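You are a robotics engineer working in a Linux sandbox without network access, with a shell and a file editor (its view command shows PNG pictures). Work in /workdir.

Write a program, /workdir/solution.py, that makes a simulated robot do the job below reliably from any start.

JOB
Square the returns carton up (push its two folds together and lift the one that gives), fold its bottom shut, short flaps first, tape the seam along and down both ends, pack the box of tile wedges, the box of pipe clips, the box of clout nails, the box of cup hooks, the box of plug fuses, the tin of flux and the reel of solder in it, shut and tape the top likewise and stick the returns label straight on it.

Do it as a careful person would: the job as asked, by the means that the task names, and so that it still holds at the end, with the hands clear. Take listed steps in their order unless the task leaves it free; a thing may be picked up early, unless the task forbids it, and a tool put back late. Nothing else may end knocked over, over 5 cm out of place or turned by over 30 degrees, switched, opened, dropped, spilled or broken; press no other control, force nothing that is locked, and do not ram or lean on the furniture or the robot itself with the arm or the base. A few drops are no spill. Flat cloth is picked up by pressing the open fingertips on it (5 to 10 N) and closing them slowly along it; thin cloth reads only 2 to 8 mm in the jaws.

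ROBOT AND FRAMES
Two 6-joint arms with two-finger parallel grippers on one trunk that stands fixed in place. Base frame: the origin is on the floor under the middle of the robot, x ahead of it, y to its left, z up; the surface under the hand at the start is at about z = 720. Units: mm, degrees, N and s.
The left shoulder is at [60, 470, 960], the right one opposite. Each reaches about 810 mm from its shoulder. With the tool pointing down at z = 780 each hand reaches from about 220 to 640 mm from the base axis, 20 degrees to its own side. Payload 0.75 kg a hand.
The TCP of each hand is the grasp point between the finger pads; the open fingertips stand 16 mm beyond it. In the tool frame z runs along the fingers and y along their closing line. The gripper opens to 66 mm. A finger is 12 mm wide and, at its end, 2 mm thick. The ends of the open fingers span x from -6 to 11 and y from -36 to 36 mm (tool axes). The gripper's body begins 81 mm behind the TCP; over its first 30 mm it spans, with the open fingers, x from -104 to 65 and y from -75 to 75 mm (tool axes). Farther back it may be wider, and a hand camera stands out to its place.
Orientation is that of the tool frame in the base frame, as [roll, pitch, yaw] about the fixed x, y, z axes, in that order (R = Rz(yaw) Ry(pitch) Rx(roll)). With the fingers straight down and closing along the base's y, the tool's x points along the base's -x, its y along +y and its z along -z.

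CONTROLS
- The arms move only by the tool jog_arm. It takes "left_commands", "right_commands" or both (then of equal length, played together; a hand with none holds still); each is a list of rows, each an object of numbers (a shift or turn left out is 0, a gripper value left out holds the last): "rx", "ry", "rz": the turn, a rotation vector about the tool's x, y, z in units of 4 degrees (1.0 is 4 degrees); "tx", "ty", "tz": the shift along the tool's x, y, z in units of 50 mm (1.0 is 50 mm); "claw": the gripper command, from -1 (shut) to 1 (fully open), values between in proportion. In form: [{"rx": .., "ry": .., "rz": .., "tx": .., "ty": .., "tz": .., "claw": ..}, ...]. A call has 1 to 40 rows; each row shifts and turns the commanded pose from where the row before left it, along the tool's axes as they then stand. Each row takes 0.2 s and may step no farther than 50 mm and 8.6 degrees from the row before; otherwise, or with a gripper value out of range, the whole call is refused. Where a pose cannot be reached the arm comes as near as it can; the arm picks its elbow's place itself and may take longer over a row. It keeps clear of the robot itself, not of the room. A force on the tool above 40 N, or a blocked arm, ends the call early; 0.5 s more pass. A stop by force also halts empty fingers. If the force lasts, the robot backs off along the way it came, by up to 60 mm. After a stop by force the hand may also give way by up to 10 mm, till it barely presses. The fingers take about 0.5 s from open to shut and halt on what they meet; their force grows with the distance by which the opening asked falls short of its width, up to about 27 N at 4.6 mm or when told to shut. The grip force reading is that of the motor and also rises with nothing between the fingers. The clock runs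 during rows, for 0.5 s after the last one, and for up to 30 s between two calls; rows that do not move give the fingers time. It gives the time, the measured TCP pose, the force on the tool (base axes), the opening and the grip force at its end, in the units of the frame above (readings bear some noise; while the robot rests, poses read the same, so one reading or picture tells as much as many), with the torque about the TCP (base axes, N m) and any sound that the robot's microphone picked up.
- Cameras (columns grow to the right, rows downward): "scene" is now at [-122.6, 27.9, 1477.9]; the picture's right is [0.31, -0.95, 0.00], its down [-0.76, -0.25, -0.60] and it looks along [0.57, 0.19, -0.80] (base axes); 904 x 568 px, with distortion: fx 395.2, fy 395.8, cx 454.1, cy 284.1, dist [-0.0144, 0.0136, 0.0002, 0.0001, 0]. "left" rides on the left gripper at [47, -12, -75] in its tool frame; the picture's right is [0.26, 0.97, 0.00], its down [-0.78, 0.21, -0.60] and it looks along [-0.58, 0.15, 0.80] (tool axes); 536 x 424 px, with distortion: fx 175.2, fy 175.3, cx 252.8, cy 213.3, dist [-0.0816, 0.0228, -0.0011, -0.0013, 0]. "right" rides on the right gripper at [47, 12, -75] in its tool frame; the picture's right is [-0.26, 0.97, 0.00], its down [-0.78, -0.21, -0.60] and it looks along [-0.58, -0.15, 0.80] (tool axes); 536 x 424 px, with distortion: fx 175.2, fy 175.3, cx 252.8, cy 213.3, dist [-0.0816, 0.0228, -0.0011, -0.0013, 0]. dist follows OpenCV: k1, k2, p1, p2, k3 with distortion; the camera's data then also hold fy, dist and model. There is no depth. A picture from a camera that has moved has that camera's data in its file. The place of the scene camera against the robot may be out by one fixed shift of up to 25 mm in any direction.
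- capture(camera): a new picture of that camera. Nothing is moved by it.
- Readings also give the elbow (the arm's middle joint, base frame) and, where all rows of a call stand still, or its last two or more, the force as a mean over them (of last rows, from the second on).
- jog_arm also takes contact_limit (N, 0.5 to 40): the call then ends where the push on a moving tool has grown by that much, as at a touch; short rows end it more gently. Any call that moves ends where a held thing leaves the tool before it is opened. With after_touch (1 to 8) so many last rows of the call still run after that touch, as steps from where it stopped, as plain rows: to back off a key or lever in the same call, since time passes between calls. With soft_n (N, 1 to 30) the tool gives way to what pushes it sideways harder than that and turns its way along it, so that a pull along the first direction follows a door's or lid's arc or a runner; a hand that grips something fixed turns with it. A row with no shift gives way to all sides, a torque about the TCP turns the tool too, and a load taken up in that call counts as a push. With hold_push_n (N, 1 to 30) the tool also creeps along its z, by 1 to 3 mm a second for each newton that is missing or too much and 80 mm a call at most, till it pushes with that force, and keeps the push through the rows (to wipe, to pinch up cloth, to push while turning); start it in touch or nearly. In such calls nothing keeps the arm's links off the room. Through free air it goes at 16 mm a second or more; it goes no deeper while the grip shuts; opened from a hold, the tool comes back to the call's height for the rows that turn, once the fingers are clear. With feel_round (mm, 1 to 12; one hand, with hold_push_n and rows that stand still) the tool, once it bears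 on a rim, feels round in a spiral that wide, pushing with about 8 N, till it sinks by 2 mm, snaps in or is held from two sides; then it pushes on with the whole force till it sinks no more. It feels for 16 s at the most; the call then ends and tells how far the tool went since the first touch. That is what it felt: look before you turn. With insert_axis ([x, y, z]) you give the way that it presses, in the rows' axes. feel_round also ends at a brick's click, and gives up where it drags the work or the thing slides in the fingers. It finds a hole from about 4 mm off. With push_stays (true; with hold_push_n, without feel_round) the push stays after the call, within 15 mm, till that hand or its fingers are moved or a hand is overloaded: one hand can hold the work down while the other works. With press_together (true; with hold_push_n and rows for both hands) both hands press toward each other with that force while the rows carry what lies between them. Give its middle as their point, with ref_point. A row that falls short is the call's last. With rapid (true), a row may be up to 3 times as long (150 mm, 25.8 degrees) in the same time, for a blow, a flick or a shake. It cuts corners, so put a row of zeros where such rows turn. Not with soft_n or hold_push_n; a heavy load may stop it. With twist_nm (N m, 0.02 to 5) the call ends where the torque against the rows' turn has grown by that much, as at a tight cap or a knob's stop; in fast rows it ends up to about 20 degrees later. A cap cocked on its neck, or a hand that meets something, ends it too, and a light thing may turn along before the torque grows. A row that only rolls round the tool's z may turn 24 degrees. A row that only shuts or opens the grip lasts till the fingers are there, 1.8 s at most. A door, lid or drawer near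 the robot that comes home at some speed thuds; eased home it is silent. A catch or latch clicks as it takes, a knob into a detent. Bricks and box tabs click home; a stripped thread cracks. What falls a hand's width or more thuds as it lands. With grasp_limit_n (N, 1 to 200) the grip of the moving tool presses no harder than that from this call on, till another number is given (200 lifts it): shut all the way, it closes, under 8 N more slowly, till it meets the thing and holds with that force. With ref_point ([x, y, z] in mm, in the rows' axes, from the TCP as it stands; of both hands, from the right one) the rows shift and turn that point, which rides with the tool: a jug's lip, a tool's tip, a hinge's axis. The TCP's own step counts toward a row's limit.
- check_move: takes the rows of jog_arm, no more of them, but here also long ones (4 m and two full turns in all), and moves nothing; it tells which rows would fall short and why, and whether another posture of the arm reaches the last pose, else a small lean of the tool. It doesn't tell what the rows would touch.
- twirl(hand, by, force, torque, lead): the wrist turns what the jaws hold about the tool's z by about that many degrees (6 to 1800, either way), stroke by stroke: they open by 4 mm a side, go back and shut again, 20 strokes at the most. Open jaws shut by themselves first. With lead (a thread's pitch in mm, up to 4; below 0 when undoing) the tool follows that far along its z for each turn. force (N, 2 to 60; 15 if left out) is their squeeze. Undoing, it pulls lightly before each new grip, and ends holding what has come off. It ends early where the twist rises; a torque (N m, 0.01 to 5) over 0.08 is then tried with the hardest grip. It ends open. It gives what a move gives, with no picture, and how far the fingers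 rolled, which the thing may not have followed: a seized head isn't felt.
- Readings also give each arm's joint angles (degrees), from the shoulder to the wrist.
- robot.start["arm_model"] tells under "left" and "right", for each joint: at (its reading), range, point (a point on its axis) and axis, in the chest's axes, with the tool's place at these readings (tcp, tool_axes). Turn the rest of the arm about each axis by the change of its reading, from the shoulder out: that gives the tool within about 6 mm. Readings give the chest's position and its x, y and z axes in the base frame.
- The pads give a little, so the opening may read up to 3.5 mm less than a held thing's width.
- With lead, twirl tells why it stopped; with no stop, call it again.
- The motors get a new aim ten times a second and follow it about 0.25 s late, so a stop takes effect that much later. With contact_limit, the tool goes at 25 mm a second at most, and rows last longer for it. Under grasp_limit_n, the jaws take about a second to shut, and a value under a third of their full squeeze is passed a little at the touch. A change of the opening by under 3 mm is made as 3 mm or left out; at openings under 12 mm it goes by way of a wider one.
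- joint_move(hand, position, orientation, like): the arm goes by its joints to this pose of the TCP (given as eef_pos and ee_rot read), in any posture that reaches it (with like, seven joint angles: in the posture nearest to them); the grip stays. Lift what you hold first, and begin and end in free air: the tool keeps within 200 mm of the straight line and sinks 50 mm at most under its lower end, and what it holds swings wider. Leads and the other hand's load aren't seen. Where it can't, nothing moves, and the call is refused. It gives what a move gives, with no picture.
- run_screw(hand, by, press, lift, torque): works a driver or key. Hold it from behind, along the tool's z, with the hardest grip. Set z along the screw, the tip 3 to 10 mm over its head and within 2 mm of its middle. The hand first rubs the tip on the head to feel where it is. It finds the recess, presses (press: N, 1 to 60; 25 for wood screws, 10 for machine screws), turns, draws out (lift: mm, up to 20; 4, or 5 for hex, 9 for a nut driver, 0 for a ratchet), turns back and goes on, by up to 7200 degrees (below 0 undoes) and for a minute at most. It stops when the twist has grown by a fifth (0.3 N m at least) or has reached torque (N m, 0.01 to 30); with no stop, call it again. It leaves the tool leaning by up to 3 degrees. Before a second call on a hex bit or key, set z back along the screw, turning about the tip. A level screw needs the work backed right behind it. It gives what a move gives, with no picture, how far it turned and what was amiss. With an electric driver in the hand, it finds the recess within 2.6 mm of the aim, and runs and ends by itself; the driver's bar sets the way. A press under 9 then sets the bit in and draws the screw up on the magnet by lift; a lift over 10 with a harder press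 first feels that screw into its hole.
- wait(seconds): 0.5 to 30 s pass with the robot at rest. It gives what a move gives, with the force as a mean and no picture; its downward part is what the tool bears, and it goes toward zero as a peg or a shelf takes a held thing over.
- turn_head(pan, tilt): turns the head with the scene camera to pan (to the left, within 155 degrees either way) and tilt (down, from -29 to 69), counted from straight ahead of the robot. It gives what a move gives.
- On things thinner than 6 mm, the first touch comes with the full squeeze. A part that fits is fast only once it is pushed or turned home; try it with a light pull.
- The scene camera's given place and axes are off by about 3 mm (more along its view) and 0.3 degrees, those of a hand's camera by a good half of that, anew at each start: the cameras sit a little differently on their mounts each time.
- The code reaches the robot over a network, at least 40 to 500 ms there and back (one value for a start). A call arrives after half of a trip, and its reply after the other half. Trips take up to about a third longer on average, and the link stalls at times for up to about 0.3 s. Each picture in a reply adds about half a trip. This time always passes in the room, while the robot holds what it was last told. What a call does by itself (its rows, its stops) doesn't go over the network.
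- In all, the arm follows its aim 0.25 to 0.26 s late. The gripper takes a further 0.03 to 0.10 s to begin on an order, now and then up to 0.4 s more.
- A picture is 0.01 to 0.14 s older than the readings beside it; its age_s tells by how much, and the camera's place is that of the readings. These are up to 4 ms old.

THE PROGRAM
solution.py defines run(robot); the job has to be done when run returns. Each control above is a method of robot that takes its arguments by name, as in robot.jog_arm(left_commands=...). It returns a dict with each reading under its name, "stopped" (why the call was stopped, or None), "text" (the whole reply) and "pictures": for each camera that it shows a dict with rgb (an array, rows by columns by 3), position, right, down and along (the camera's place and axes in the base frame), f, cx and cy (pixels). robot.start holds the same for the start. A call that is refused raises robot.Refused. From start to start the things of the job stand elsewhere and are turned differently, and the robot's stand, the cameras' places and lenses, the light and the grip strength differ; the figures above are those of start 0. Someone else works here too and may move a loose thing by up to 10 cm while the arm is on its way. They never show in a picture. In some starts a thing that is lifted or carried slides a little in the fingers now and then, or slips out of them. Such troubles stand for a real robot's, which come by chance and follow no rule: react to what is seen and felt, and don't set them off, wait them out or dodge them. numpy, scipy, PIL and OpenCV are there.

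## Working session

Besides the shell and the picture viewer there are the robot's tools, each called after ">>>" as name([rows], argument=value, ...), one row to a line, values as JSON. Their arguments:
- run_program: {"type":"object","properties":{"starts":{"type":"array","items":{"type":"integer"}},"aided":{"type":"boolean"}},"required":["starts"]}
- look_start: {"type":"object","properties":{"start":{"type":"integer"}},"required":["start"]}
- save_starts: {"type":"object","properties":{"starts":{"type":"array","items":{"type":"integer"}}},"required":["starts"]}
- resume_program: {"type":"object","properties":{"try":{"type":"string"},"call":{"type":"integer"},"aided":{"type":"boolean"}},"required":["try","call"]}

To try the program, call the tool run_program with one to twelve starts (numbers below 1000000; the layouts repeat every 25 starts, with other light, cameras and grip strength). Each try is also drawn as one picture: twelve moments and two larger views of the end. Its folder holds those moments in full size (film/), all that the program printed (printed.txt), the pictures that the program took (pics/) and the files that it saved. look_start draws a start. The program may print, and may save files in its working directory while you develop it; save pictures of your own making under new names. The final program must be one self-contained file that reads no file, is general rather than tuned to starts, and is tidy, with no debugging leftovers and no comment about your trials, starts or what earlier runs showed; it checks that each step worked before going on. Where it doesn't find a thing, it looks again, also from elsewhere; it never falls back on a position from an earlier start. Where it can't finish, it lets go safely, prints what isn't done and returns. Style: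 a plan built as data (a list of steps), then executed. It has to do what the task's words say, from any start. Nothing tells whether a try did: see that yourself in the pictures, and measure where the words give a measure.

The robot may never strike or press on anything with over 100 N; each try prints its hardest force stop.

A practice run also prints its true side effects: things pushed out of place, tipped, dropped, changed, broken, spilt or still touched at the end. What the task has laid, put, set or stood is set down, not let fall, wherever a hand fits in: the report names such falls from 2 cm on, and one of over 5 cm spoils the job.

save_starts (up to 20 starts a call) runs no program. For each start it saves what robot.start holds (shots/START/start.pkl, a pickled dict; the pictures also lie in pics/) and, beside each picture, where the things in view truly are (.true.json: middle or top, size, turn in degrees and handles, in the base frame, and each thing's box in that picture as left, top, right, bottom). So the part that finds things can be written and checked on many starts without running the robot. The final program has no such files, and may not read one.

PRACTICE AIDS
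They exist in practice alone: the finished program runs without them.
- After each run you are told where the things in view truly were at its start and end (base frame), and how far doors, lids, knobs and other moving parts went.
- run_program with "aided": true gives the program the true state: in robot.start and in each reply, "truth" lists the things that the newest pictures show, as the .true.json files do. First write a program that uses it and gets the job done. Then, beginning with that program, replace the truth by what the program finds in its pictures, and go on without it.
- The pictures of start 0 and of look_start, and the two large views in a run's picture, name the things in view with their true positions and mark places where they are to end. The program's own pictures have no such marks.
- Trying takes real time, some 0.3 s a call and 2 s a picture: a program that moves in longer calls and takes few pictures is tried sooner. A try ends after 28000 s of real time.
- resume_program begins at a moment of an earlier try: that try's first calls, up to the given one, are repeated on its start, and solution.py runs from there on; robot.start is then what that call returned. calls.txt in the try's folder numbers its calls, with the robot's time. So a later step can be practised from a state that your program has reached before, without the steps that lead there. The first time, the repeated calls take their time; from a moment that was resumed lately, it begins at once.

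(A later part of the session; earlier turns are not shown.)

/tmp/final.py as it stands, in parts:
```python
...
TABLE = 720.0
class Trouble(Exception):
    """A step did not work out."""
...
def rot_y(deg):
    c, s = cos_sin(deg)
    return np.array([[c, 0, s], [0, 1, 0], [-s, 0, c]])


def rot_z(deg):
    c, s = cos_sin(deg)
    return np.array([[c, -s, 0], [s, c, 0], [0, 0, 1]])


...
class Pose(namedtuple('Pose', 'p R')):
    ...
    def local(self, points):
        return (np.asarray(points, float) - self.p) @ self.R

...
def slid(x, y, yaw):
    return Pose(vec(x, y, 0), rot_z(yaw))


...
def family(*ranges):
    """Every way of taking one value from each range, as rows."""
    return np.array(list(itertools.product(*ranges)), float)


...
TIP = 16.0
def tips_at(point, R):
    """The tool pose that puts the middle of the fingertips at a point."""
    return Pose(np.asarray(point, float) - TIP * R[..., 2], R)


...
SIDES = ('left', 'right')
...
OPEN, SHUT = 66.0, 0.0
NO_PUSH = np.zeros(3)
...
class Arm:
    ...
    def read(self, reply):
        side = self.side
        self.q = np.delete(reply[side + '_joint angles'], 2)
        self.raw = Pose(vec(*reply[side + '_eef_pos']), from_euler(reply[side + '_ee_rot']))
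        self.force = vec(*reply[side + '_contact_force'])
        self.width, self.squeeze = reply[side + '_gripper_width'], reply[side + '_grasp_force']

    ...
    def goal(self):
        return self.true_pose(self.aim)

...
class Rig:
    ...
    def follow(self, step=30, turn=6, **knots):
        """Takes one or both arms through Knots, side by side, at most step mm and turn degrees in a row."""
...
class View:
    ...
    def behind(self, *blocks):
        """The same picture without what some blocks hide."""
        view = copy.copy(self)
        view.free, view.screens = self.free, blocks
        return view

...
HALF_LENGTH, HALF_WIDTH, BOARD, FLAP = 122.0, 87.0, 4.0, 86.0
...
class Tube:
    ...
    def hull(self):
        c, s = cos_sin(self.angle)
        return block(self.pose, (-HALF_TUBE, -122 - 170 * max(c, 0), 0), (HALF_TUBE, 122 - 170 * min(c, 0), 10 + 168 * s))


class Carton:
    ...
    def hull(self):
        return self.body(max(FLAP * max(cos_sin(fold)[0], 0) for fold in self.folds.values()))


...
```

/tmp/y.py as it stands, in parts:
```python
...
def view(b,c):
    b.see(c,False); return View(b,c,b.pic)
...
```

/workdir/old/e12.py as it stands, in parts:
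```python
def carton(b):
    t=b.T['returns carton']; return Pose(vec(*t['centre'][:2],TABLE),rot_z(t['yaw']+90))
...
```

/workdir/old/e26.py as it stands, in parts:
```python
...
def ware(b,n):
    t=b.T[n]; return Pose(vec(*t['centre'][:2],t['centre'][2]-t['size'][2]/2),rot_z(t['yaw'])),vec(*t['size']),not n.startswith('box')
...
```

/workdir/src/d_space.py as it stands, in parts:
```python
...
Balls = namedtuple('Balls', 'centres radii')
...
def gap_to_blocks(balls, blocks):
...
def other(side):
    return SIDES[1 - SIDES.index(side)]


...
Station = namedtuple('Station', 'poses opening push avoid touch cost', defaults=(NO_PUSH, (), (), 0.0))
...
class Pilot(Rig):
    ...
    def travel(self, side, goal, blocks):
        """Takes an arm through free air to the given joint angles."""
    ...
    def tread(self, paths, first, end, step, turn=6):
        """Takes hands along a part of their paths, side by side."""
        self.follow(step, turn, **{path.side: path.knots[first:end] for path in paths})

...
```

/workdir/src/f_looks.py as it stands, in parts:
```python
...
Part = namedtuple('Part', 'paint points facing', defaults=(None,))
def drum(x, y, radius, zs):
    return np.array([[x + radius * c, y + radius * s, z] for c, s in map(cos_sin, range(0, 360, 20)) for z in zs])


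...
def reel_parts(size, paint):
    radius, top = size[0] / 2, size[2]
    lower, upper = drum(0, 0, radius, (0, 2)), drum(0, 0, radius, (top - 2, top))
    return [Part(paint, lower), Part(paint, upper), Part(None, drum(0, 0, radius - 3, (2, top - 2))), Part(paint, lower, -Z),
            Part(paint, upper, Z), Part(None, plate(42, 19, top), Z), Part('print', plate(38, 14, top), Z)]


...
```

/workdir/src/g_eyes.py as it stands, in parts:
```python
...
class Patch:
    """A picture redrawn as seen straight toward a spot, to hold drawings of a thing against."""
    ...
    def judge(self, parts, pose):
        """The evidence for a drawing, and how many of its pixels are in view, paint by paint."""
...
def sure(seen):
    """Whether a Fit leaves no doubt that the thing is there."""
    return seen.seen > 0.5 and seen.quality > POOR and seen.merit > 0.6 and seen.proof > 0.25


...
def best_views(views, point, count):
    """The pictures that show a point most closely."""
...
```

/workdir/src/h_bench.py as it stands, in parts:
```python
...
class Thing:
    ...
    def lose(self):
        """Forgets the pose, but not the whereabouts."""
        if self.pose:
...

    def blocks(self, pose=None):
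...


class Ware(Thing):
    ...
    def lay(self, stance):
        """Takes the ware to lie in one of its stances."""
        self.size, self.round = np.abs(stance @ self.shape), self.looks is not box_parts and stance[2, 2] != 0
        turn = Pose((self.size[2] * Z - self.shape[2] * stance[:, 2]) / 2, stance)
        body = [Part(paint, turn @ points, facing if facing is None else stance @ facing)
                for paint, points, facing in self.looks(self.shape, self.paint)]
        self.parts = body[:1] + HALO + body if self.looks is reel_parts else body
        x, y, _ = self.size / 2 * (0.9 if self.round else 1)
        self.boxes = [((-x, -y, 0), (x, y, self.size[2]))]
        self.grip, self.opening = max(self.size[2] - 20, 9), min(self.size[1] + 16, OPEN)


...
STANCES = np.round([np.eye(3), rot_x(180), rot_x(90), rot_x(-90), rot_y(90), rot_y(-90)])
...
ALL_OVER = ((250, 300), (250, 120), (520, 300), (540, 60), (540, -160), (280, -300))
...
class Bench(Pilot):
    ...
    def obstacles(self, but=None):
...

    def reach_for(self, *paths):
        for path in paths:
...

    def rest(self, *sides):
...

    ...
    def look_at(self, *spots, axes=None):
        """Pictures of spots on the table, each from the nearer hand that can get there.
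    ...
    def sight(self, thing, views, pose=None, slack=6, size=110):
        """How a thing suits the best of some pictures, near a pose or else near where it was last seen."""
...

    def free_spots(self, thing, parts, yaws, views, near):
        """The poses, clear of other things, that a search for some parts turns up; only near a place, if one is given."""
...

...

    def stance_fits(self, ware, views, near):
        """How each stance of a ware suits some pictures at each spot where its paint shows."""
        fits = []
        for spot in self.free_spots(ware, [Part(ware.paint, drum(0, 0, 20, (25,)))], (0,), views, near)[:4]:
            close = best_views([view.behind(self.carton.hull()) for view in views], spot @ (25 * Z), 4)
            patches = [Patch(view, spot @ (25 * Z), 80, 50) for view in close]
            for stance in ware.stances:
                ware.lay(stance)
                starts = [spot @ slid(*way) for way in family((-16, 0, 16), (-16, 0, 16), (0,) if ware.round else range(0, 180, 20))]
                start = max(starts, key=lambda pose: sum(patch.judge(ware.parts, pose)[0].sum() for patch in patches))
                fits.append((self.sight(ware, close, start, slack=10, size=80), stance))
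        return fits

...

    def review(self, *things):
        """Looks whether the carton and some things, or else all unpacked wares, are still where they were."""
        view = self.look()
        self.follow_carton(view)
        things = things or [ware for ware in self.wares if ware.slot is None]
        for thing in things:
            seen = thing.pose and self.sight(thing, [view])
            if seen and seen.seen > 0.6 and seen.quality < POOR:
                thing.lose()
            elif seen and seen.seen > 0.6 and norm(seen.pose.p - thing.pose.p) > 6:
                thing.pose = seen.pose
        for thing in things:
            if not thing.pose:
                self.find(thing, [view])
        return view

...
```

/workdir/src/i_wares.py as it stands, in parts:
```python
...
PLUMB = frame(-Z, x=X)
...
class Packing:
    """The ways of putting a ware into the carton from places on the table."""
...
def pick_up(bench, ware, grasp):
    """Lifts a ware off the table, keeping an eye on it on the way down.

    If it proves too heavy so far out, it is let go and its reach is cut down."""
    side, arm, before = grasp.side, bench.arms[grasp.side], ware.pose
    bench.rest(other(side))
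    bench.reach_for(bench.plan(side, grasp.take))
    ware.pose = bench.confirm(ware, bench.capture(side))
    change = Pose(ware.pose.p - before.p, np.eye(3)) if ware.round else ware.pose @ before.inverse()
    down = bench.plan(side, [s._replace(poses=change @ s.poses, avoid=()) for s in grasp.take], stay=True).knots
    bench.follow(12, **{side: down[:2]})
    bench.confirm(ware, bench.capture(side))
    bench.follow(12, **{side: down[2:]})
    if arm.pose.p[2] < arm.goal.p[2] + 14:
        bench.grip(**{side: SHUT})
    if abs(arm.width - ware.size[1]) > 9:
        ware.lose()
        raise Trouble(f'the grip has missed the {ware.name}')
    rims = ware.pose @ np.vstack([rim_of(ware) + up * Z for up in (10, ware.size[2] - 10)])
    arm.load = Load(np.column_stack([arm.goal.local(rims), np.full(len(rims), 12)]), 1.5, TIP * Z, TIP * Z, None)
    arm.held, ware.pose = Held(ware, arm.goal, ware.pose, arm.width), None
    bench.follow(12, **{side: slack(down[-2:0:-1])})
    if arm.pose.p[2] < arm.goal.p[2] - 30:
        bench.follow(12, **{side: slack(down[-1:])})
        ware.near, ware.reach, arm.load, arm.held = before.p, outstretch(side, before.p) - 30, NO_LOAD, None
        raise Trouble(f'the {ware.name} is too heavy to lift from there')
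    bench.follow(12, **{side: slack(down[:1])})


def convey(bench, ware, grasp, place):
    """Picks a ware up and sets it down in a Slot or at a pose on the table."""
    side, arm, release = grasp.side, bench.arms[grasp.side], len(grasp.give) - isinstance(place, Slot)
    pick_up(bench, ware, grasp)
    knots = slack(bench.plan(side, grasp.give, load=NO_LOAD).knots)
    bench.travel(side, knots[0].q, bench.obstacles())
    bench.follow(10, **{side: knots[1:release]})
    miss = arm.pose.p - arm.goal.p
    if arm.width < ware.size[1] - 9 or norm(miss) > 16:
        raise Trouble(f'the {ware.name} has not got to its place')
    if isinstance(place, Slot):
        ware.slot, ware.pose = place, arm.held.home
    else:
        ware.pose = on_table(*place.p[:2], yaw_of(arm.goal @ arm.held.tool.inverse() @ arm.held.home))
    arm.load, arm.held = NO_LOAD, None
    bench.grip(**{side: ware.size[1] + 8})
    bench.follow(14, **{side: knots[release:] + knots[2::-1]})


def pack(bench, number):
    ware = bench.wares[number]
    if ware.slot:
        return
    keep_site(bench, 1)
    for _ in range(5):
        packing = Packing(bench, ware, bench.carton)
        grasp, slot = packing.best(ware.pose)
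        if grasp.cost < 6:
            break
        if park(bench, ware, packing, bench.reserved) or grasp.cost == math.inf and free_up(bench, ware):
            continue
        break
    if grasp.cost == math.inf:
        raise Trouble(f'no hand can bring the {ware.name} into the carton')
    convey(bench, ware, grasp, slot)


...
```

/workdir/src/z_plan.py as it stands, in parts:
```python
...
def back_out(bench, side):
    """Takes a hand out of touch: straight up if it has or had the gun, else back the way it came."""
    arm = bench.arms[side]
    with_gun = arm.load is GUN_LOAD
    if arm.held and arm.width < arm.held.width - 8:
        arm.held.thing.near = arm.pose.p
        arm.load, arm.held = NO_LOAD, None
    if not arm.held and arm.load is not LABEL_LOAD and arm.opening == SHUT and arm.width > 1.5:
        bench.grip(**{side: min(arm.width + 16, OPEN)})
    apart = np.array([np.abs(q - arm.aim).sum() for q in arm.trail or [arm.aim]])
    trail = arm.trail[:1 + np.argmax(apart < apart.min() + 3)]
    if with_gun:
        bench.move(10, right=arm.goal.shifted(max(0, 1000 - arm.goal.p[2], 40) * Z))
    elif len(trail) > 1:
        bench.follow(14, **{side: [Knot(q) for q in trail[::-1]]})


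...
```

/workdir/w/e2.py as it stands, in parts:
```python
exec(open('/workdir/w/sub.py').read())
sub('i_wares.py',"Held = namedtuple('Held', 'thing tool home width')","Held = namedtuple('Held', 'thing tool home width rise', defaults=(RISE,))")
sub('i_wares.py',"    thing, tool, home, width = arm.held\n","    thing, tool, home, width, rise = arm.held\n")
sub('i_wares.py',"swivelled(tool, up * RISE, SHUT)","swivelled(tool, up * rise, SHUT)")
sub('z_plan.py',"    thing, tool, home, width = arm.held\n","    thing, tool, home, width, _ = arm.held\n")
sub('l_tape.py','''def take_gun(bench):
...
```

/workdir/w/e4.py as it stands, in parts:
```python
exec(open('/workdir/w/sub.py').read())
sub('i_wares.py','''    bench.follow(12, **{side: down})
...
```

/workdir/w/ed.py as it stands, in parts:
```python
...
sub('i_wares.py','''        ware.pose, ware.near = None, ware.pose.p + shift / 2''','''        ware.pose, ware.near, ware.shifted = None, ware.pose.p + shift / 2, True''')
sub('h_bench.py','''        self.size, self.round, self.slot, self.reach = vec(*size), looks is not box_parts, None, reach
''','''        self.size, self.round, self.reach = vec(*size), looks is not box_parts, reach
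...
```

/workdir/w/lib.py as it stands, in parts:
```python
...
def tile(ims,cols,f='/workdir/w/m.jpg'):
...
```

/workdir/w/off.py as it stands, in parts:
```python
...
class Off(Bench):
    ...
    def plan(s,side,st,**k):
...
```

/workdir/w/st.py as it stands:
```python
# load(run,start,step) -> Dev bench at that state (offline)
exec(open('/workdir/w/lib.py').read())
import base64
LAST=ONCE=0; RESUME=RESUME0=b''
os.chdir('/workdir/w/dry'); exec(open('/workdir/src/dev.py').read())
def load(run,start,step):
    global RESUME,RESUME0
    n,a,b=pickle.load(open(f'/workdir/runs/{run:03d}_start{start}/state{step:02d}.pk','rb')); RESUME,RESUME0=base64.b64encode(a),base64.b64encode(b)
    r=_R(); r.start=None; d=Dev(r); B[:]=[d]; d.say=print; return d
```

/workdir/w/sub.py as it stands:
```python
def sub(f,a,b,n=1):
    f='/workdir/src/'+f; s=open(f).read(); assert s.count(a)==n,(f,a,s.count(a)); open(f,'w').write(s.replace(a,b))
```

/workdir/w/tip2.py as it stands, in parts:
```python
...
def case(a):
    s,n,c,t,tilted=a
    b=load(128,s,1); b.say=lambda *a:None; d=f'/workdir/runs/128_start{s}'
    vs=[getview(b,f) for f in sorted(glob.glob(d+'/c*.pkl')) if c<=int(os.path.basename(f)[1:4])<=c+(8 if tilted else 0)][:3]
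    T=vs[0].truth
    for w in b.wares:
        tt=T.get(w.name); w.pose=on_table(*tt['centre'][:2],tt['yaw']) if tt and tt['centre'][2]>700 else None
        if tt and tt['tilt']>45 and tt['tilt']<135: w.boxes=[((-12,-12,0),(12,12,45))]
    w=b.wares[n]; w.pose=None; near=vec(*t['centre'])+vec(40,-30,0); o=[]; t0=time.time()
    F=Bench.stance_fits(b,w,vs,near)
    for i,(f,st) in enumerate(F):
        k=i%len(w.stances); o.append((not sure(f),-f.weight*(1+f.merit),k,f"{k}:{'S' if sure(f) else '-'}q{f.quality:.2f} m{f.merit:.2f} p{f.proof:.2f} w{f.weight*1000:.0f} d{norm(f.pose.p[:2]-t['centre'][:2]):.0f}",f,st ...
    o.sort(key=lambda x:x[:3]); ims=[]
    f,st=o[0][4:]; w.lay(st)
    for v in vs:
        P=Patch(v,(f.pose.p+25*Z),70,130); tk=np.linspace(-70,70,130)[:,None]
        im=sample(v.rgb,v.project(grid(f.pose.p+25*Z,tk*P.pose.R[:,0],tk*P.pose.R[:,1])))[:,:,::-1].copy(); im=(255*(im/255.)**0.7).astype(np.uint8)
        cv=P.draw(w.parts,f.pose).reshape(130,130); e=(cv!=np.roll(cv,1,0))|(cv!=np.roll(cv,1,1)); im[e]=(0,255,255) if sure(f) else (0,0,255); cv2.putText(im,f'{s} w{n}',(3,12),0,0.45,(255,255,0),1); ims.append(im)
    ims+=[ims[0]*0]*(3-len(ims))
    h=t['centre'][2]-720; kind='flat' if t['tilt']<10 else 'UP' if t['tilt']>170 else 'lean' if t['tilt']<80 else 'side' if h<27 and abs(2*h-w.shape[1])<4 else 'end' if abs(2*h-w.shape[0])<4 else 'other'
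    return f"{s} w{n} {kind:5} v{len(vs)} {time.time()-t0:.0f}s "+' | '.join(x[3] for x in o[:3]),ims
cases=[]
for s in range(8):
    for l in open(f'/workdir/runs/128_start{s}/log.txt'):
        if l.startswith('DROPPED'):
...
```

View /workdir/w/m.jpg

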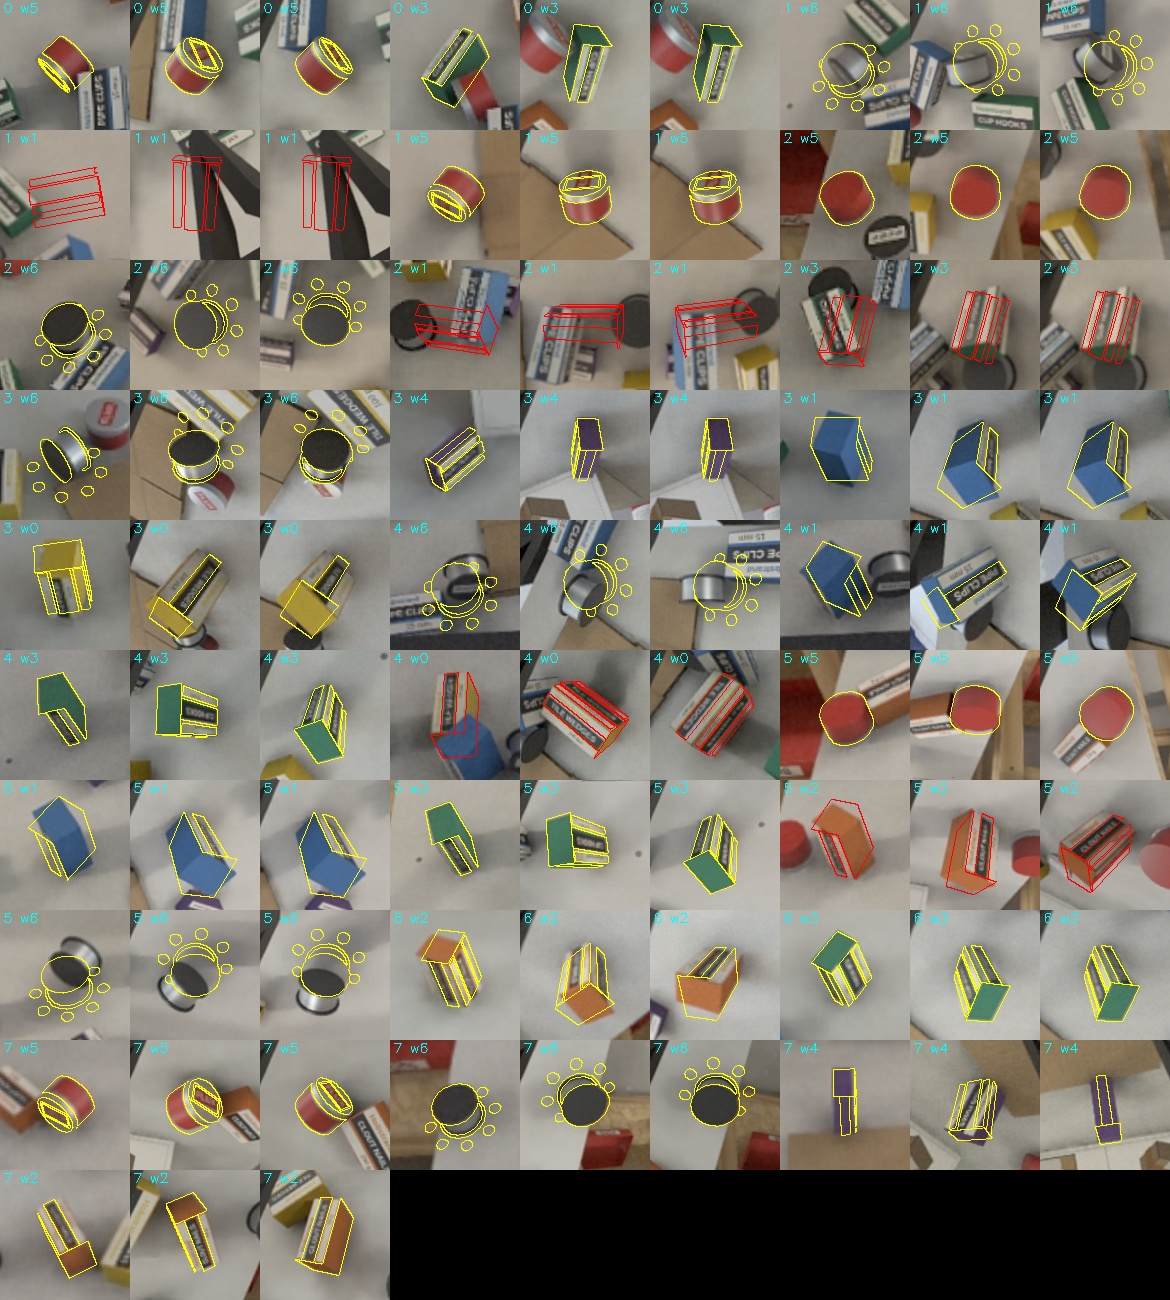

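```bash
cd /workdir; cat > /tmp/e3.py <<'Q'
exec(open('/workdir/w/sub.py').read())
sub('f_looks.py',"Part(paint, lower, -Z),\n            Part(paint, upper, Z)","Part('dark', lower, -Z),\n            Part(paint, upper, Z)")
sub('h_bench.py',"for paint, points, facing in self.looks(self.shape, self.paint)]","for paint, points, facing in self.looks(self.shape, self.paint) if facing is None or stance[2] @ facing >= 0]")
sub('h_bench.py','''                starts = [spot @ slid(*way) for way in family((-16, 0, 16), (-16, 0, 16), (0,) if ware.round else range(0, 180, 20))]
                start = max(starts, key=lambda pose: sum(patch.judge(ware.parts, pose)[0].sum() for patch in patches))
                fits.append((self.sight(ware, close, start, slack=10, size=80), stance))
''','''                for yaws in [(0,)] if ware.round else [(0, 20, 40), (60, 80, 100), (120, 140, 160)]:
                    starts = [spot @ slid(*way) for way in family((-16, 0, 16), (-16, 0, 16), yaws)]
                    start = max(starts, key=lambda pose: sum(patch.judge(ware.parts, pose)[0].sum() for patch in patches))
                    fits.append((self.sight(ware, close, start, slack=10, size=80), stance))
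''')
s=open('/workdir/w/tip2.py').read()
s=s.replace("k=i%len(w.stances);","k=[np.array_equal(st,x) for x in w.stances].index(True);").replace("    o.sort(key=lambda x:x[:3]); ims=[]","    o.sort(key=lambda x:x[:3]); ims=[]; o=[x for i,x in enumerate(o) if x[2] not in [y[2] for y in o[:i]]]")
open('/workdir/w/tip2.py','w').write(s)
Q
python3 /tmp/e3.py; time OMP_NUM_THREADS=1 OPENBLAS_NUM_THREADS=1 python3 w/tip2.py all
```

```text
0 w5 side  v3 3s 3:Sq0.51 m0.94 p0.55 w38 d4 | 2:-q0.12 m0.33 p0.18 w14 d6 | 0:-q0.22 m0.25 p0.34 w14 d23
0 w6 flat  v1 1s 3:Sq0.43 m1.09 p0.66 w2 d16 | 2:Sq0.44 m1.09 p0.63 w2 d15 | 1:Sq0.39 m1.06 p0.59 w1 d3
0 w3 side  v3 7s 2:Sq0.50 m1.04 p0.69 w55 d3 | 0:-q0.20 m0.53 p0.39 w36 d15 | 3:-q-0.46 m-0.14 p0.79 w43 d2
0 w4 flat  v1 2s 0:Sq0.68 m1.44 p0.77 w2 d2 | 2:Sq0.44 m0.78 p0.30 w1 d11 | 3:-q0.26 m0.66 p0.00 w1 d130
0 w2 flat  v1 3s 0:Sq0.62 m1.35 p0.75 w3 d2 | 2:Sq0.50 m1.02 p0.45 w1 d5 | 3:Sq0.50 m1.01 p0.44 w1 d5
0 w0 flat  v1 2s 0:Sq0.55 m1.30 p0.84 w3 d3 | 3:Sq0.50 m1.07 p0.51 w1 d6 | 2:Sq0.50 m1.07 p0.49 w1 d8
0 w6 flat  v1 2s 0:Sq0.92 m1.34 p0.89 w2 d2 | 3:Sq0.61 m1.18 p0.66 w1 d17 | 2:Sq0.56 m1.16 p0.65 w1 d16
1 w5 flat  v1 1s 0:-q0.17 m0.54 p0.12 w1 d35 | 2:-q0.56 m1.22 p0.46 w0 d58 | 3:-q0.44 m1.04 p0.36 w0 d57
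1 w6 side  v3 4s 0:Sq0.63 m0.76 p0.72 w48 d4 | 3:Sq0.74 m1.21 p0.61 w35 d125 | 2:Sq0.45 m0.66 p0.44 w44 d5
1 w0 flat  v1 2s 0:Sq0.58 m1.29 p0.74 w3 d1 | 2:Sq0.50 m1.07 p0.48 w1 d7 | 3:Sq0.50 m1.06 p0.48 w1 d6
1 w1 lean  v3 6s 2:-q0.12 m0.42 p0.00 w10 d168 | 0:-q-0.16 m-0.10 p-0.17 w12 d105 | 3:-q-0.00 m0.09 p0.00 w4 d98
1 w3 flat  v1 2s 0:Sq0.65 m1.36 p0.72 w3 d0 | 2:Sq0.50 m1.00 p0.42 w1 d6 | 3:Sq0.43 m0.90 p0.45 w1 d5
1 w5 side  v3 3s 3:Sq0.48 m0.88 p0.54 w38 d3 | 0:-q0.30 m0.46 p0.35 w17 d15 | 2:-q0.17 m0.43 p0.16 w14 d4
2 w5 UP    v3 3s 1:Sq0.77 m1.55 p0.86 w86 d3 | 3:Sq0.74 m1.12 p0.81 w82 d4 | 2:Sq0.73 m1.12 p0.81 w81 d4
2 w6 UP    v3 4s 1:Sq0.76 m1.26 p0.61 w90 d3 | 2:Sq0.44 m0.85 p0.40 w27 d78 | 3:-q0.23 m0.19 p0.67 w49 d6
2 w0 flat  v1 2s 0:Sq0.38 m1.07 p0.80 w3 d3 | 2:Sq0.29 m0.82 p0.51 w1 d11 | 3:Sq0.25 m0.79 p0.55 w1 d10
2 w1 other v3 5s 3:-q-0.18 m0.04 p0.45 w34 d39 | 0:-q-0.29 m-0.04 p0.64 w19 d27 | 2:-q0.01 m0.16 p0.00 w4 d220
2 w3 lean  v3 6s 0:-q0.35 m0.12 p0.00 w49 d15 | 3:-q0.17 m-0.13 p0.00 w34 d7 | 2:-q0.18 m-0.13 p0.00 w34 d7
3 w5 flat  v1 1s 0:Sq0.79 m1.45 p0.76 w2 d3 | 1:-q-0.94 m-1.88 p-0.96 w-2 d219 | 3:-q0.26 m0.60 p0.23 w1 d19
3 w6 side  v3 4s 2:Sq0.69 m0.97 p0.55 w72 d2 | 3:Sq0.67 m0.97 p0.57 w72 d2 | 1:-q0.43 m0.98 p0.16 w53 d18
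3 w4 side  v3 5s 3:Sq0.61 m1.16 p0.50 w30 d6 | 2:Sq0.47 m1.02 p0.58 w26 d15 | 4:-q0.38 m0.44 p0.42 w31 d24
3 w1 end   v3 5s 5:Sq0.50 m1.13 p0.71 w100 d3 | 4:Sq0.50 m1.13 p0.72 w100 d3 | 1:Sq0.30 m0.67 p0.48 w71 d20
3 w2 flat  v1 2s 0:Sq0.66 m0.93 p0.30 w2 d6 | 3:Sq0.50 m0.97 p0.39 w1 d7 | 2:Sq0.41 m0.84 p0.34 w1 d9
3 w0 end   v3 7s 5:Sq0.50 m0.96 p0.66 w77 d4 | 4:Sq0.50 m0.96 p0.63 w76 d4 | 2:-q0.45 m0.33 p0.53 w22 d74
3 w5 flat  v1 1s 0:Sq0.62 m1.26 p0.58 w1 d3 | 1:-q-0.94 m-1.88 p-0.96 w-2 d196 | 3:-q0.16 m0.46 p0.14 w0 d16
4 w5 flat  v1 1s 0:Sq0.79 m1.43 p0.77 w1 d4 | 3:Sq0.38 m0.82 p0.36 w1 d155 | 2:Sq0.38 m0.82 p0.36 w1 d156
4 w6 side  v3 3s 3:Sq0.86 m1.25 p0.72 w40 d115 | 2:Sq0.88 m1.30 p0.75 w34 d114 | 1:Sq0.22 m0.67 p0.58 w27 d21
4 w1 end   v3 6s 5:Sq0.19 m0.73 p0.69 w64 d10 | 4:-q0.12 m0.70 p0.80 w100 d5 | 3:-q-0.31 m-0.11 p0.72 w26 d74
4 w3 end   v3 6s 4:Sq0.26 m0.90 p0.85 w88 d5 | 5:-q-0.21 m0.15 p0.66 w45 d12 | 2:-q-0.05 m-0.03 p-0.02 w10 d9
4 w4 flat  v1 2s 3:-q0.18 m0.55 p-0.03 w1 d118 | 2:-q0.17 m0.55 p0.00 w1 d118 | 0:-q0.02 m0.36 p0.00 w1 d126
4 w0 side  v3 6s 0:-q0.02 m0.19 p0.45 w51 d13 | 3:-q-0.18 m-0.05 p0.49 w51 d5 | 2:-q-0.44 m-0.78 p0.00 w26 d24
4 w5 flat  v1 1s 0:Sq0.78 m1.41 p0.76 w1 d3 | 2:Sq0.34 m0.77 p0.33 w1 d190 | 3:Sq0.36 m0.73 p0.33 w1 d24
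5 w5 UP    v3 3s 1:Sq0.80 m1.60 p0.83 w81 d2 | 3:Sq0.71 m1.10 p0.85 w69 d1 | 2:Sq0.70 m1.10 p0.84 w68 d2
5 w6 flat  v1 1s 2:Sq0.58 m1.20 p0.69 w1 d15 | 1:Sq0.38 m1.06 p0.63 w1 d0 | 0:Sq0.57 m0.68 p0.53 w1 d10
5 w1 end   v3 6s 4:Sq0.27 m0.94 p0.87 w110 d4 | 5:Sq0.19 m0.80 p0.72 w88 d6 | 1:Sq0.41 m0.87 p0.57 w83 d22
5 w3 end   v3 6s 4:Sq0.24 m0.88 p0.82 w86 d2 | 5:-q-0.29 m0.03 p0.56 w42 d8 | 2:-q0.05 m0.12 p0.55 w9 d46
5 w2 end   v3 5s 4:-q0.07 m0.56 p0.65 w73 d6 | 5:-q0.00 m0.46 p0.42 w69 d5 | 3:-q-0.30 m0.02 p0.78 w24 d17
5 w6 side  v3 3s 2:Sq0.71 m1.21 p0.62 w77 d1 | 0:Sq0.58 m0.99 p0.61 w59 d10 | 1:-q0.29 m0.78 p0.15 w62 d17
6 w2 end   v3 4s 5:Sq0.59 m0.87 p0.41 w55 d9 | 4:-q0.01 m0.48 p0.68 w74 d6 | 0:-q-0.12 m0.15 p0.66 w10 d81
6 w0 flat  v1 2s 0:Sq0.70 m1.48 p0.82 w3 d9 | 2:Sq0.17 m0.62 p0.49 w2 d5 | 3:-q0.13 m0.58 p0.56 w2 d5
6 w3 end   v3 6s 5:Sq0.54 m1.25 p0.81 w87 d2 | 4:Sq0.50 m0.91 p0.47 w49 d8 | 2:-q0.50 m1.12 p0.00 w47 d143
6 w4 flat  v1 2s 0:Sq0.76 m1.53 p0.70 w2 d9 | 3:-q0.15 m0.59 p0.29 w1 d8 | 1:-q-0.49 m-1.49 p-0.96 w-3 d83
7 w5 side  v3 2s 3:Sq0.68 m0.99 p0.72 w56 d5 | 0:-q0.38 m0.31 p0.48 w17 d14 | 2:-q0.18 m0.53 p0.34 w9 d2
7 w6 UP    v3 3s 1:Sq0.61 m1.35 p0.60 w97 d6 | 2:Sq0.64 m1.14 p0.57 w70 d14 | 3:Sq0.57 m1.13 p0.51 w71 d12
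7 w4 other v3 6s 5:Sq0.36 m0.90 p0.73 w34 d2 | 4:-q0.06 m0.34 p0.13 w22 d4 | 3:-q0.14 m0.58 p0.77 w17 d7
7 w2 side  v3 6s 2:Sq0.48 m1.06 p0.69 w57 d4 | 3:-q-0.41 m-0.10 p0.66 w42 d4 | 0:-q0.03 m0.31 p0.44 w25 d6
7 w3 flat  v1 2s 0:-q0.54 m1.11 p0.00 w2 d13 | 3:-q0.54 m1.09 p0.00 w2 d15 | 2:-q0.20 m0.59 p0.00 w0 d45
7 w1 flat  v1 2s 0:-q0.28 m0.73 p0.00 w2 d42 | 3:-q0.51 m1.04 p0.00 w1 d164 | 2:-q0.50 m0.52 p-0.13 w1 d151
(2080, 1170, 3)
real	1m27.113s
user	2m48.758s
sys	0m0.481s
```

```bash
cd /workdir; cat > w/tip3.py <<'Q'
src=open('/workdir/w/tip2.py').read().split('cases=[]')[0].replace("f,st=o[0][4:]; w.lay(st)\n    for v in vs:","for v,(f,st) in [(v,x[4:]) for x in o[:3] for v in vs]:\n        w.lay(st)")
exec(src)
I=[]
for s in range(8):
    for l in open(f'/workdir/runs/128_start{s}/log.txt'):
        if l.startswith('DROPPED'):
            p=l.split(' ',3); t=ast.literal_eval(p[3])
            if f'{s}:{p[1]}' in sys.argv and t['tilt']>20: r,ims=case((s,int(p[1]),int(p[2]),t,True)); print(r); I+=ims
tile(I,9)
Q
python3 w/tip3.py 1:6 4:6 4:0 5:2 6:2 4:1
```

```text
1 w6 side  v3 4s 0:Sq0.63 m0.76 p0.72 w48 d4 | 3:Sq0.74 m1.21 p0.61 w35 d125 | 2:Sq0.45 m0.66 p0.44 w44 d5
4 w6 side  v3 3s 3:Sq0.86 m1.25 p0.72 w40 d115 | 2:Sq0.88 m1.30 p0.75 w34 d114 | 1:Sq0.22 m0.67 p0.58 w27 d21
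4 w1 end   v3 6s 5:Sq0.19 m0.73 p0.69 w64 d10 | 4:-q0.12 m0.70 p0.80 w100 d5 | 3:-q-0.31 m-0.11 p0.72 w26 d74
4 w0 side  v3 7s 0:-q0.02 m0.19 p0.45 w51 d13 | 3:-q-0.18 m-0.05 p0.49 w51 d5 | 2:-q-0.44 m-0.78 p0.00 w26 d24
5 w2 end   v3 7s 4:-q0.07 m0.56 p0.65 w73 d6 | 5:-q0.00 m0.46 p0.42 w69 d5 | 3:-q-0.30 m0.02 p0.78 w24 d17
6 w2 end   v3 6s 5:Sq0.59 m0.87 p0.41 w55 d9 | 4:-q0.01 m0.48 p0.68 w74 d6 | 0:-q-0.12 m0.15 p0.66 w10 d81
(780, 1170, 3)
```

View /workdir/w/m.jpg

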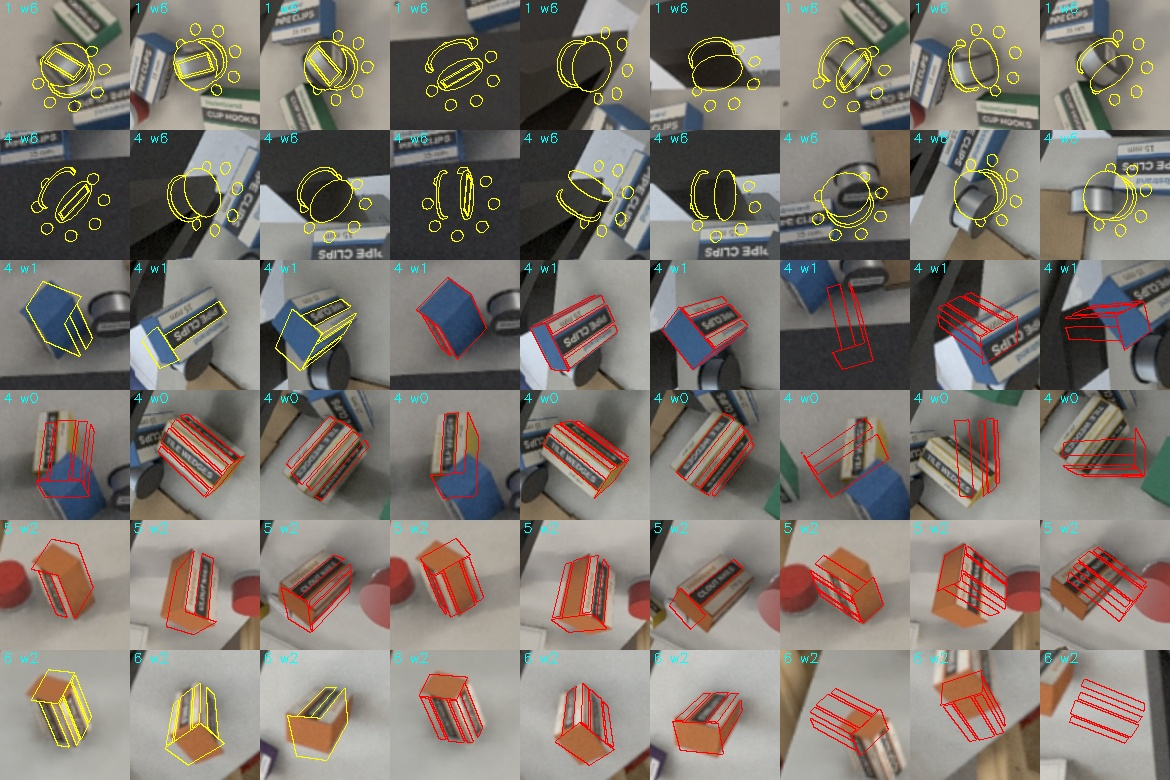

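```bash
cd /workdir; cat > /tmp/e4.py <<'Q'
exec(open('/workdir/w/sub.py').read())
sub('h_bench.py','''        body = [Part(paint, turn @ points, facing if facing is None else stance @ facing)
''','''        shaded = {} if stance[2, 2] else {'pale': 'light', 'print': 'light'}
        body = [Part(shaded.get(paint, paint), turn @ points, facing if facing is None else stance @ facing)
''')
s=open('/workdir/src/h_bench.py').read()
a=s.index("    def stance_fits("); b=s.index("    def review(")
s=s[:a]+'''    def stance_leads(self, ware, views, near):
        """How each stance of a ware suits some pictures at each spot where its paint shows, the best first."""
        leads, spots = [], self.free_spots(ware, [Part(ware.paint, drum(0, 0, 20, (25,)))], (0,), views, near)
        for spot in [spot for spot in spots if spot.p[0] > 215][:4]:
            close = best_views([view.behind(self.carton.hull()) for view in views], spot @ (25 * Z), 4)
            patches = [Patch(view, spot @ (25 * Z), 80, 50) for view in close]
            for stance in ware.stances:
                ware.lay(stance)
                for yaws in [(0,)] if ware.round else [(0, 20, 40), (60, 80, 100), (120, 140, 160)]:
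                    starts = [spot @ slid(*way) for way in family((-16, 0, 16), (-16, 0, 16), yaws)]
                    start = max(starts, key=lambda pose: sum(patch.judge(ware.parts, pose)[0].sum() for patch in patches))
                    leads.append((self.sight(ware, close, start, slack=10, size=80), stance))
        leads = [(seen, stance) for seen, stance in leads if seen.merit > 0.4 and seen.proof > 0.15 and seen.pose.p[0] > 205]
        return sorted(leads, key=lambda lead: (not sure(lead[0]), -lead[0].weight * (1 + lead[0].merit)))

    def find_upset(self, ware, view):
        """Finds a ware that may have tumbled or rolled, and its stance, in pictures of it from two sides."""
        views, near = [view], ware.near
        for spots, around in [((), near), *[((near,), near)] * (near is not None), (ALL_OVER, None)]:
            views += self.look_at(*spots)
            for seen, _ in self.stance_leads(ware, views, around)[:1]:
                close = [view for turn in (45, 135) for view in self.look_at(seen.pose.p, axes=seen.pose.R @ rot_z(turn))]
                views += close
                for seen, stance in self.stance_leads(ware, [view, *close], seen.pose.p)[:1]:
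                    if sure(seen):
                        ware.lay(stance)
                        ware.pose = seen.pose
                        return
        ware.lay(STANCES[0])

    def find(self, thing, views):
        """Finds a thing in some pictures, or else in further ones: of its whereabouts and at last of the whole table.

        A lead that leaves a doubt, or that only one picture shows, is looked at from close by."""
        thing.lose()
        if thing.upset:
            self.find_upset(thing, views[0])
            if thing.pose:
                return
        views, near = list(views), thing.near
        for spots, around in [((), near), *[((near,), near)] * (near is not None), (ALL_OVER, None)]:
            views += self.look_at(*spots)
            for lead in self.leads(thing, views, around)[:2]:
                close = [] if sure(lead) and len(views) > 1 else self.look_at(lead.pose @ thing.middle, axes=lead.pose.R)
                views += close
                for seen in (self.sight(thing, some, lead.pose) for some in (views, close) if some):
                    if sure(seen):
                        thing.pose = seen.pose
                        return
        thing.upset = thing in self.wares
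        raise Trouble(f'the {thing.name} is nowhere to be seen')

'''+s[b:]
open('/workdir/src/h_bench.py','w').write(s)
sub('i_wares.py','''        ware.lose()
        raise Trouble(f'the grip has missed the {ware.name}')''','''        ware.lose()
        ware.upset = True
        raise Trouble(f'the grip has missed the {ware.name}')''')
sub('z_plan.py','''        arm.held.thing.near = arm.pose.p
''','''        arm.held.thing.near = arm.pose.p
        arm.held.thing.upset |= not with_gun and arm.pose.p[2] > TABLE + 110
''')
sub('i_wares.py','''    bench.travel(side, knots[0].q, bench.obstacles())
    bench.follow(10, **{side: knots[1:release]})
    miss = arm.pose.p - arm.goal.p
''','''    try:
        bench.travel(side, knots[0].q, bench.obstacles())
        bench.follow(10, **{side: knots[1:release]})
    finally:
        if isinstance(place, Slot) and arm.width < ware.size[1] - 9 and over_opening(bench.carton, arm.pose @ (TIP * Z)):
            ware.slot, ware.pose, ware.upset = place, arm.held.home, True
    miss = arm.pose.p - arm.goal.p
''')
sub('i_wares.py','''def convey(bench, ware, grasp, place):
    """Picks a ware up and sets it down in a Slot or at a pose on the table."""
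''','''def over_opening(carton, point):
    return np.all(np.abs(carton.pose.local(point)[:2]) < (HALF_LENGTH - 30, HALF_WIDTH - 30))


def convey(bench, ware, grasp, place):
    """Picks a ware up and sets it down in a Slot or at a pose on the table. If it slips into the carton, it stays there."""
''')
sub('i_wares.py','''    for _ in range(5):
        packing = Packing(bench, ware, bench.carton)
''','''    if ware.size[2] > 55:
        topple(bench, ware)
    for _ in range(5):
        packing = Packing(bench, ware, bench.carton)
''')
sub('i_wares.py','''def pack(bench, number):''','''def topple(bench, ware):
    """Lays a box that stands on end down, with a light push near its top toward the freer side."""
    (thick, _, top), blocks, paths = ware.size, bench.obstacles(ware), []
    ways = family(range(0, 360, 30), (0, 15, 30), (0, 90))
    R = np.array([rot_z(yaw) @ rot_y(lean) @ PLUMB @ rot_z(roll) for yaw, lean, roll in ways])
    for side, pose in itertools.product(SIDES, (ware.pose, ware.pose @ slid(0, 0, 180))):
        bed = Balls(pose @ family((thick / 2 + 25, thick / 2 + 55), (0,), (20,)), np.full(2, 25))
        on_top = np.all((bed.centres[:, :2] > bench.low) & (bed.centres[:, :2] < bench.high))
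        way = [(-30, 40, ware.blocks()), (-30, -18, ware.blocks()), (-5, -18, []), (20, -6, []), (48, -4, []), (48, 40, [])]
        with suppress(OutOfReach):
            path = bench.plan(side, [Station(tips_at(pose @ (x - thick / 2, 0, top + z), R), SHUT, NO_PUSH, blocks + more)
                                     for x, z, more in way])
            paths.append((path.cost - min(gap_to_blocks(bed, blocks), 20) / 5 - 5 * on_top, path))
    if not paths:
        raise Trouble(f'the {ware.name} stands on end where no hand can lay it down')
    path = min(paths, key=lambda pair: pair[0])[1]
    bench.rest(other(path.side))
    bench.reach_for(path)
    ware.lose()
    bench.tread([path], 1, None, 8)
    bench.review()
    if ware.size[2] > 55:
        raise Trouble(f'the {ware.name} still stands on end')


def pack(bench, number):''')
s=open('/workdir/w/tip2.py').read()
s=s.replace("Bench.stance_fits","Bench.stance_leads").replace("    f,st=o[0][4:]; w.lay(st)\n","    if not o: return f'{s} w{n} none',[]\n    f,st=o[0][4:]; w.lay(st)\n")
open('/workdir/w/tip2.py','w').write(s)
Q
python3 /tmp/e4.py; time OMP_NUM_THREADS=1 OPENBLAS_NUM_THREADS=1 python3 w/tip2.py; grep -n "def keep_site" -A32 src/*.py | cut -d- -f3- | head -60
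```

```text
0 w5 side  v3 2s 3:Sq0.51 m0.94 p0.55 w38 d4 | 2:-q0.17 m0.50 p0.32 w9 d8
0 w3 side  v3 7s 2:Sq0.53 m1.04 p0.69 w55 d3 | 5:-q0.66 m0.72 p0.23 w54 d51 | 4:-q0.66 m0.71 p0.23 w53 d51
1 w6 side  v3 3s 2:Sq0.46 m0.92 p0.47 w44 d5 | 0:Sq0.63 m0.76 p0.72 w48 d4 | 3:Sq0.41 m0.85 p0.39 w44 d7
1 w1 none
1 w5 side  v3 3s 3:Sq0.48 m0.88 p0.54 w38 d3 | 0:-q0.30 m0.46 p0.35 w17 d15 | 2:-q0.17 m0.43 p0.16 w14 d4
2 w5 UP    v3 3s 1:Sq0.77 m1.55 p0.86 w86 d3 | 3:Sq0.74 m1.12 p0.81 w82 d4 | 2:Sq0.73 m1.12 p0.81 w81 d4
2 w6 UP    v3 4s 1:Sq0.76 m1.26 p0.61 w90 d3 | 3:Sq0.61 m0.79 p0.67 w48 d6 | 2:Sq0.44 m0.83 p0.40 w27 d78
2 w1 other v3 5s 3:Sq0.52 m0.80 p0.55 w48 d37
2 w3 none
3 w6 side  v3 4s 2:Sq0.69 m1.01 p0.55 w72 d2 | 3:Sq0.69 m1.01 p0.55 w72 d2 | 1:-q0.43 m0.98 p0.16 w53 d18
3 w4 side  v3 4s 3:Sq0.67 m1.22 p0.52 w34 d7 | 2:Sq0.56 m0.72 p0.53 w37 d19 | 4:-q0.54 m0.46 p0.43 w32 d25
3 w1 end   v3 6s 4:Sq0.88 m1.37 p0.85 w119 d4 | 5:Sq0.72 m1.13 p0.71 w100 d3 | 2:Sq0.61 m0.88 p0.80 w64 d16
3 w0 end   v3 6s 4:Sq0.79 m1.41 p0.89 w131 d2 | 5:Sq0.64 m1.32 p0.64 w89 d7 | 3:Sq0.32 m0.71 p0.86 w34 d75
4 w6 side  v3 3s 3:Sq0.58 m0.67 p0.73 w41 d9 | 2:Sq0.38 m0.78 p0.41 w34 d21 | 1:Sq0.22 m0.67 p0.58 w27 d21
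4 w1 end   v3 5s 4:Sq0.79 m1.54 p0.83 w135 d4 | 5:Sq0.73 m0.86 p0.65 w68 d8 | 2:-q0.42 m0.54 p0.26 w47 d24
4 w3 end   v3 7s 4:Sq0.84 m1.62 p0.87 w106 d6 | 5:Sq0.76 m1.08 p0.69 w57 d13
4 w0 none
5 w5 UP    v3 3s 1:Sq0.80 m1.60 p0.83 w81 d2 | 3:Sq0.71 m1.10 p0.85 w69 d1 | 2:Sq0.70 m1.10 p0.84 w68 d2
5 w1 end   v3 5s 4:Sq0.85 m1.59 p0.78 w110 d2 | 5:Sq0.80 m0.91 p0.40 w97 d11 | 3:Sq0.62 m1.21 p0.85 w73 d17
5 w3 end   v3 6s 4:Sq0.84 m1.66 p0.82 w104 d2 | 5:Sq0.81 m0.90 p0.56 w53 d8
5 w2 end   v3 7s 4:Sq0.87 m1.31 p0.77 w100 d3 | 5:Sq0.86 m1.07 p0.41 w83 d7 | 3:Sq0.63 m0.66 p0.64 w55 d26
5 w6 side  v3 4s 2:Sq0.71 m1.49 p0.62 w77 d1 | 0:Sq0.58 m0.99 p0.61 w59 d10 | 3:Sq0.47 m0.99 p0.47 w46 d26
6 w2 end   v3 6s 5:Sq0.68 m1.43 p0.77 w100 d4 | 4:Sq0.69 m1.43 p0.71 w98 d4 | 3:-q0.41 m0.53 p0.17 w11 d130
6 w3 end   v3 6s 5:Sq0.77 m1.60 p0.81 w96 d2 | 4:Sq0.75 m1.00 p0.33 w78 d10
7 w5 side  v3 3s 3:Sq0.68 m0.99 p0.72 w56 d5 | 2:-q0.18 m0.53 p0.34 w9 d2
7 w6 UP    v3 4s 1:Sq0.61 m1.35 p0.60 w97 d6 | 2:Sq0.64 m1.32 p0.57 w70 d14 | 3:Sq0.57 m1.24 p0.51 w71 d12
7 w4 other v3 6s 5:Sq0.61 m1.24 p0.67 w40 d2 | 2:Sq0.36 m0.94 p0.72 w23 d8 | 3:Sq0.40 m1.00 p0.76 w22 d7
7 w2 side  v3 6s 2:Sq0.60 m1.10 p0.68 w57 d4 | 3:Sq0.36 m0.62 p0.55 w27 d19
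(1170, 1170, 3)
src/k_flaps.py:259:def keep_site(bench, number, *things):
    """Looks at the table, and slides the carton to one of its sites unless it stands there."""
    bench.review(*things)
    if off_site(bench, number, 27):
        slide(bench, work_sites(bench)[number])
        bench.review(*things)


def check_site(bench, number):
    bench.review()
    if off_site(bench, number, 45):
        raise Trouble('the carton does not stand where it should')
real	1m9.080s
user	2m11.845s
sys	0m0.433s
```

```bash
cd /workdir; cat > /tmp/e5.py <<'Q'
exec(open('/workdir/w/sub.py').read())
sub('i_wares.py',"ware.slot, ware.pose, ware.upset = place, arm.held.home, True","ware.slot, ware.pose = place, arm.held.home")
sub('h_bench.py',"close = [view for turn in (45, 135) for view in self.look_at(seen.pose.p, axes=seen.pose.R @ rot_z(turn))]","close = sum((self.look_at(seen.pose.p, axes=seen.pose.R @ rot_z(turn)) for turn in (45, 135)), [])")
Q
python3 /tmp/e5.py; python3 - <<'Q'
L=[l.split() for l in open('/workdir/runs/123_start304/calls.txt')]
t=0;o=[]
for n,tt,_,c in L:
    o.append(f"{n}{c[0] if c!='joint_move' else 'P'}{float(tt)-t:.0f}"); t=float(tt)
print(' '.join(o[130:260]))
Q
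ls runs/123_start304/pics | grep png | tr '\n' ' ' | cut -c400-1500; ls runs/123_start304/film
```

```text
131j1 132j1 133j1 134j3 135j3 136j3 137j4 138j8 139j4 140j3 141w11 142j6 143j3 144j3 145c0 146j3 147j1 148c0 149j4 150c0 151j7 152j3 153j1 154j9 155j4 156j2 157j1 158j2 159j3 160c0 161c1 162j8 163j2 164j3 165j1 166j8 167j2 168j2 169w27 170j6 171j7 172j4 173c0 174j3 175j2 176j4 177j7 178c0 179j2 180j3 181j7 182w26 183j5 184j2 185j6 186j4 187c0 188c0 189c1 190j8 191j1 192j3 193j2 194j1 195c0 196j6 197j1 198c0 199j3 200j2 201j2 202j9 203j2 204c0 205j3 206j9 207j7 208j3 209j2 210j5 211j3 212j9 213j6 214j2 215j2 216j9 217j5 218j3 219j4 220j10 221j6 222j4 223j1 224P1 225j7 226j3 227j4 228j1 229j2 230j2 231j2 232j1 233j1 234j6 235j1 236P1 237j2 238j1 239P1 240j4 241P1 242c0 243j3 244j1 245c0 246j3 247j7 248j2 249j3 250j3 251c0 252j6 253j1 254c0 255j3 256j2 257j3 258j9 259j3 260c0
ft.png 080_scene.png 081_scene.png 084_left.png 087_left.png 098_scene.png 101_left.png 103_left.png 115_scene.png 118_left.png 120_left.png 133_scene.png 134_scene.png 135_scene.png 144_scene.png 145_scene.png 146_scene.png 147_scene.png 174_scene.png 177_left.png 179_scene.png 190_scene.png 191_scene.png 205_scene.png 210_scene.png 220_scene.png 221_scene.png 222_scene.png 228_right.png 231_right.png 238_scene.png 279_scene.png 282_right.png 288_right.png 291_right.png 298_scene.png 329_scene.png 332_right.png 334_scene.png 344_scene.png 345_scene.png 347_left.png 349_left.png 359_scene.png 360_scene.png 363_left.png 365_left.png 375_scene.png 376_scene.png 379_left.png 381_left.png 391_scene.png 392_scene.png 395_left.png 397_left.png 407_scene.png 408_scene.png 411_left.png 413_left.png 423_scene.png 424_scene.png 427_left.png 429_left.png 439_scene.png 440_scene.png 443_left.png 445_left.png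 455_scene.png 456_scene.png 462_scene.png 470_scene.png 471_scene.png 472_scene.png 486_scene.png 495_scene.png 496_scene.png 497_scene.png 503_right.png 506_right.png 512_scene.png 549_scene
00_0s.png
01_217s.png
02_477s.png
03_762s.png
04_1066s.png
05_1173s.png
06_1265s.png
07_1436s.png
08_1649s.png
09_1757s.png
10_1829s.png
11_1842s.png
```

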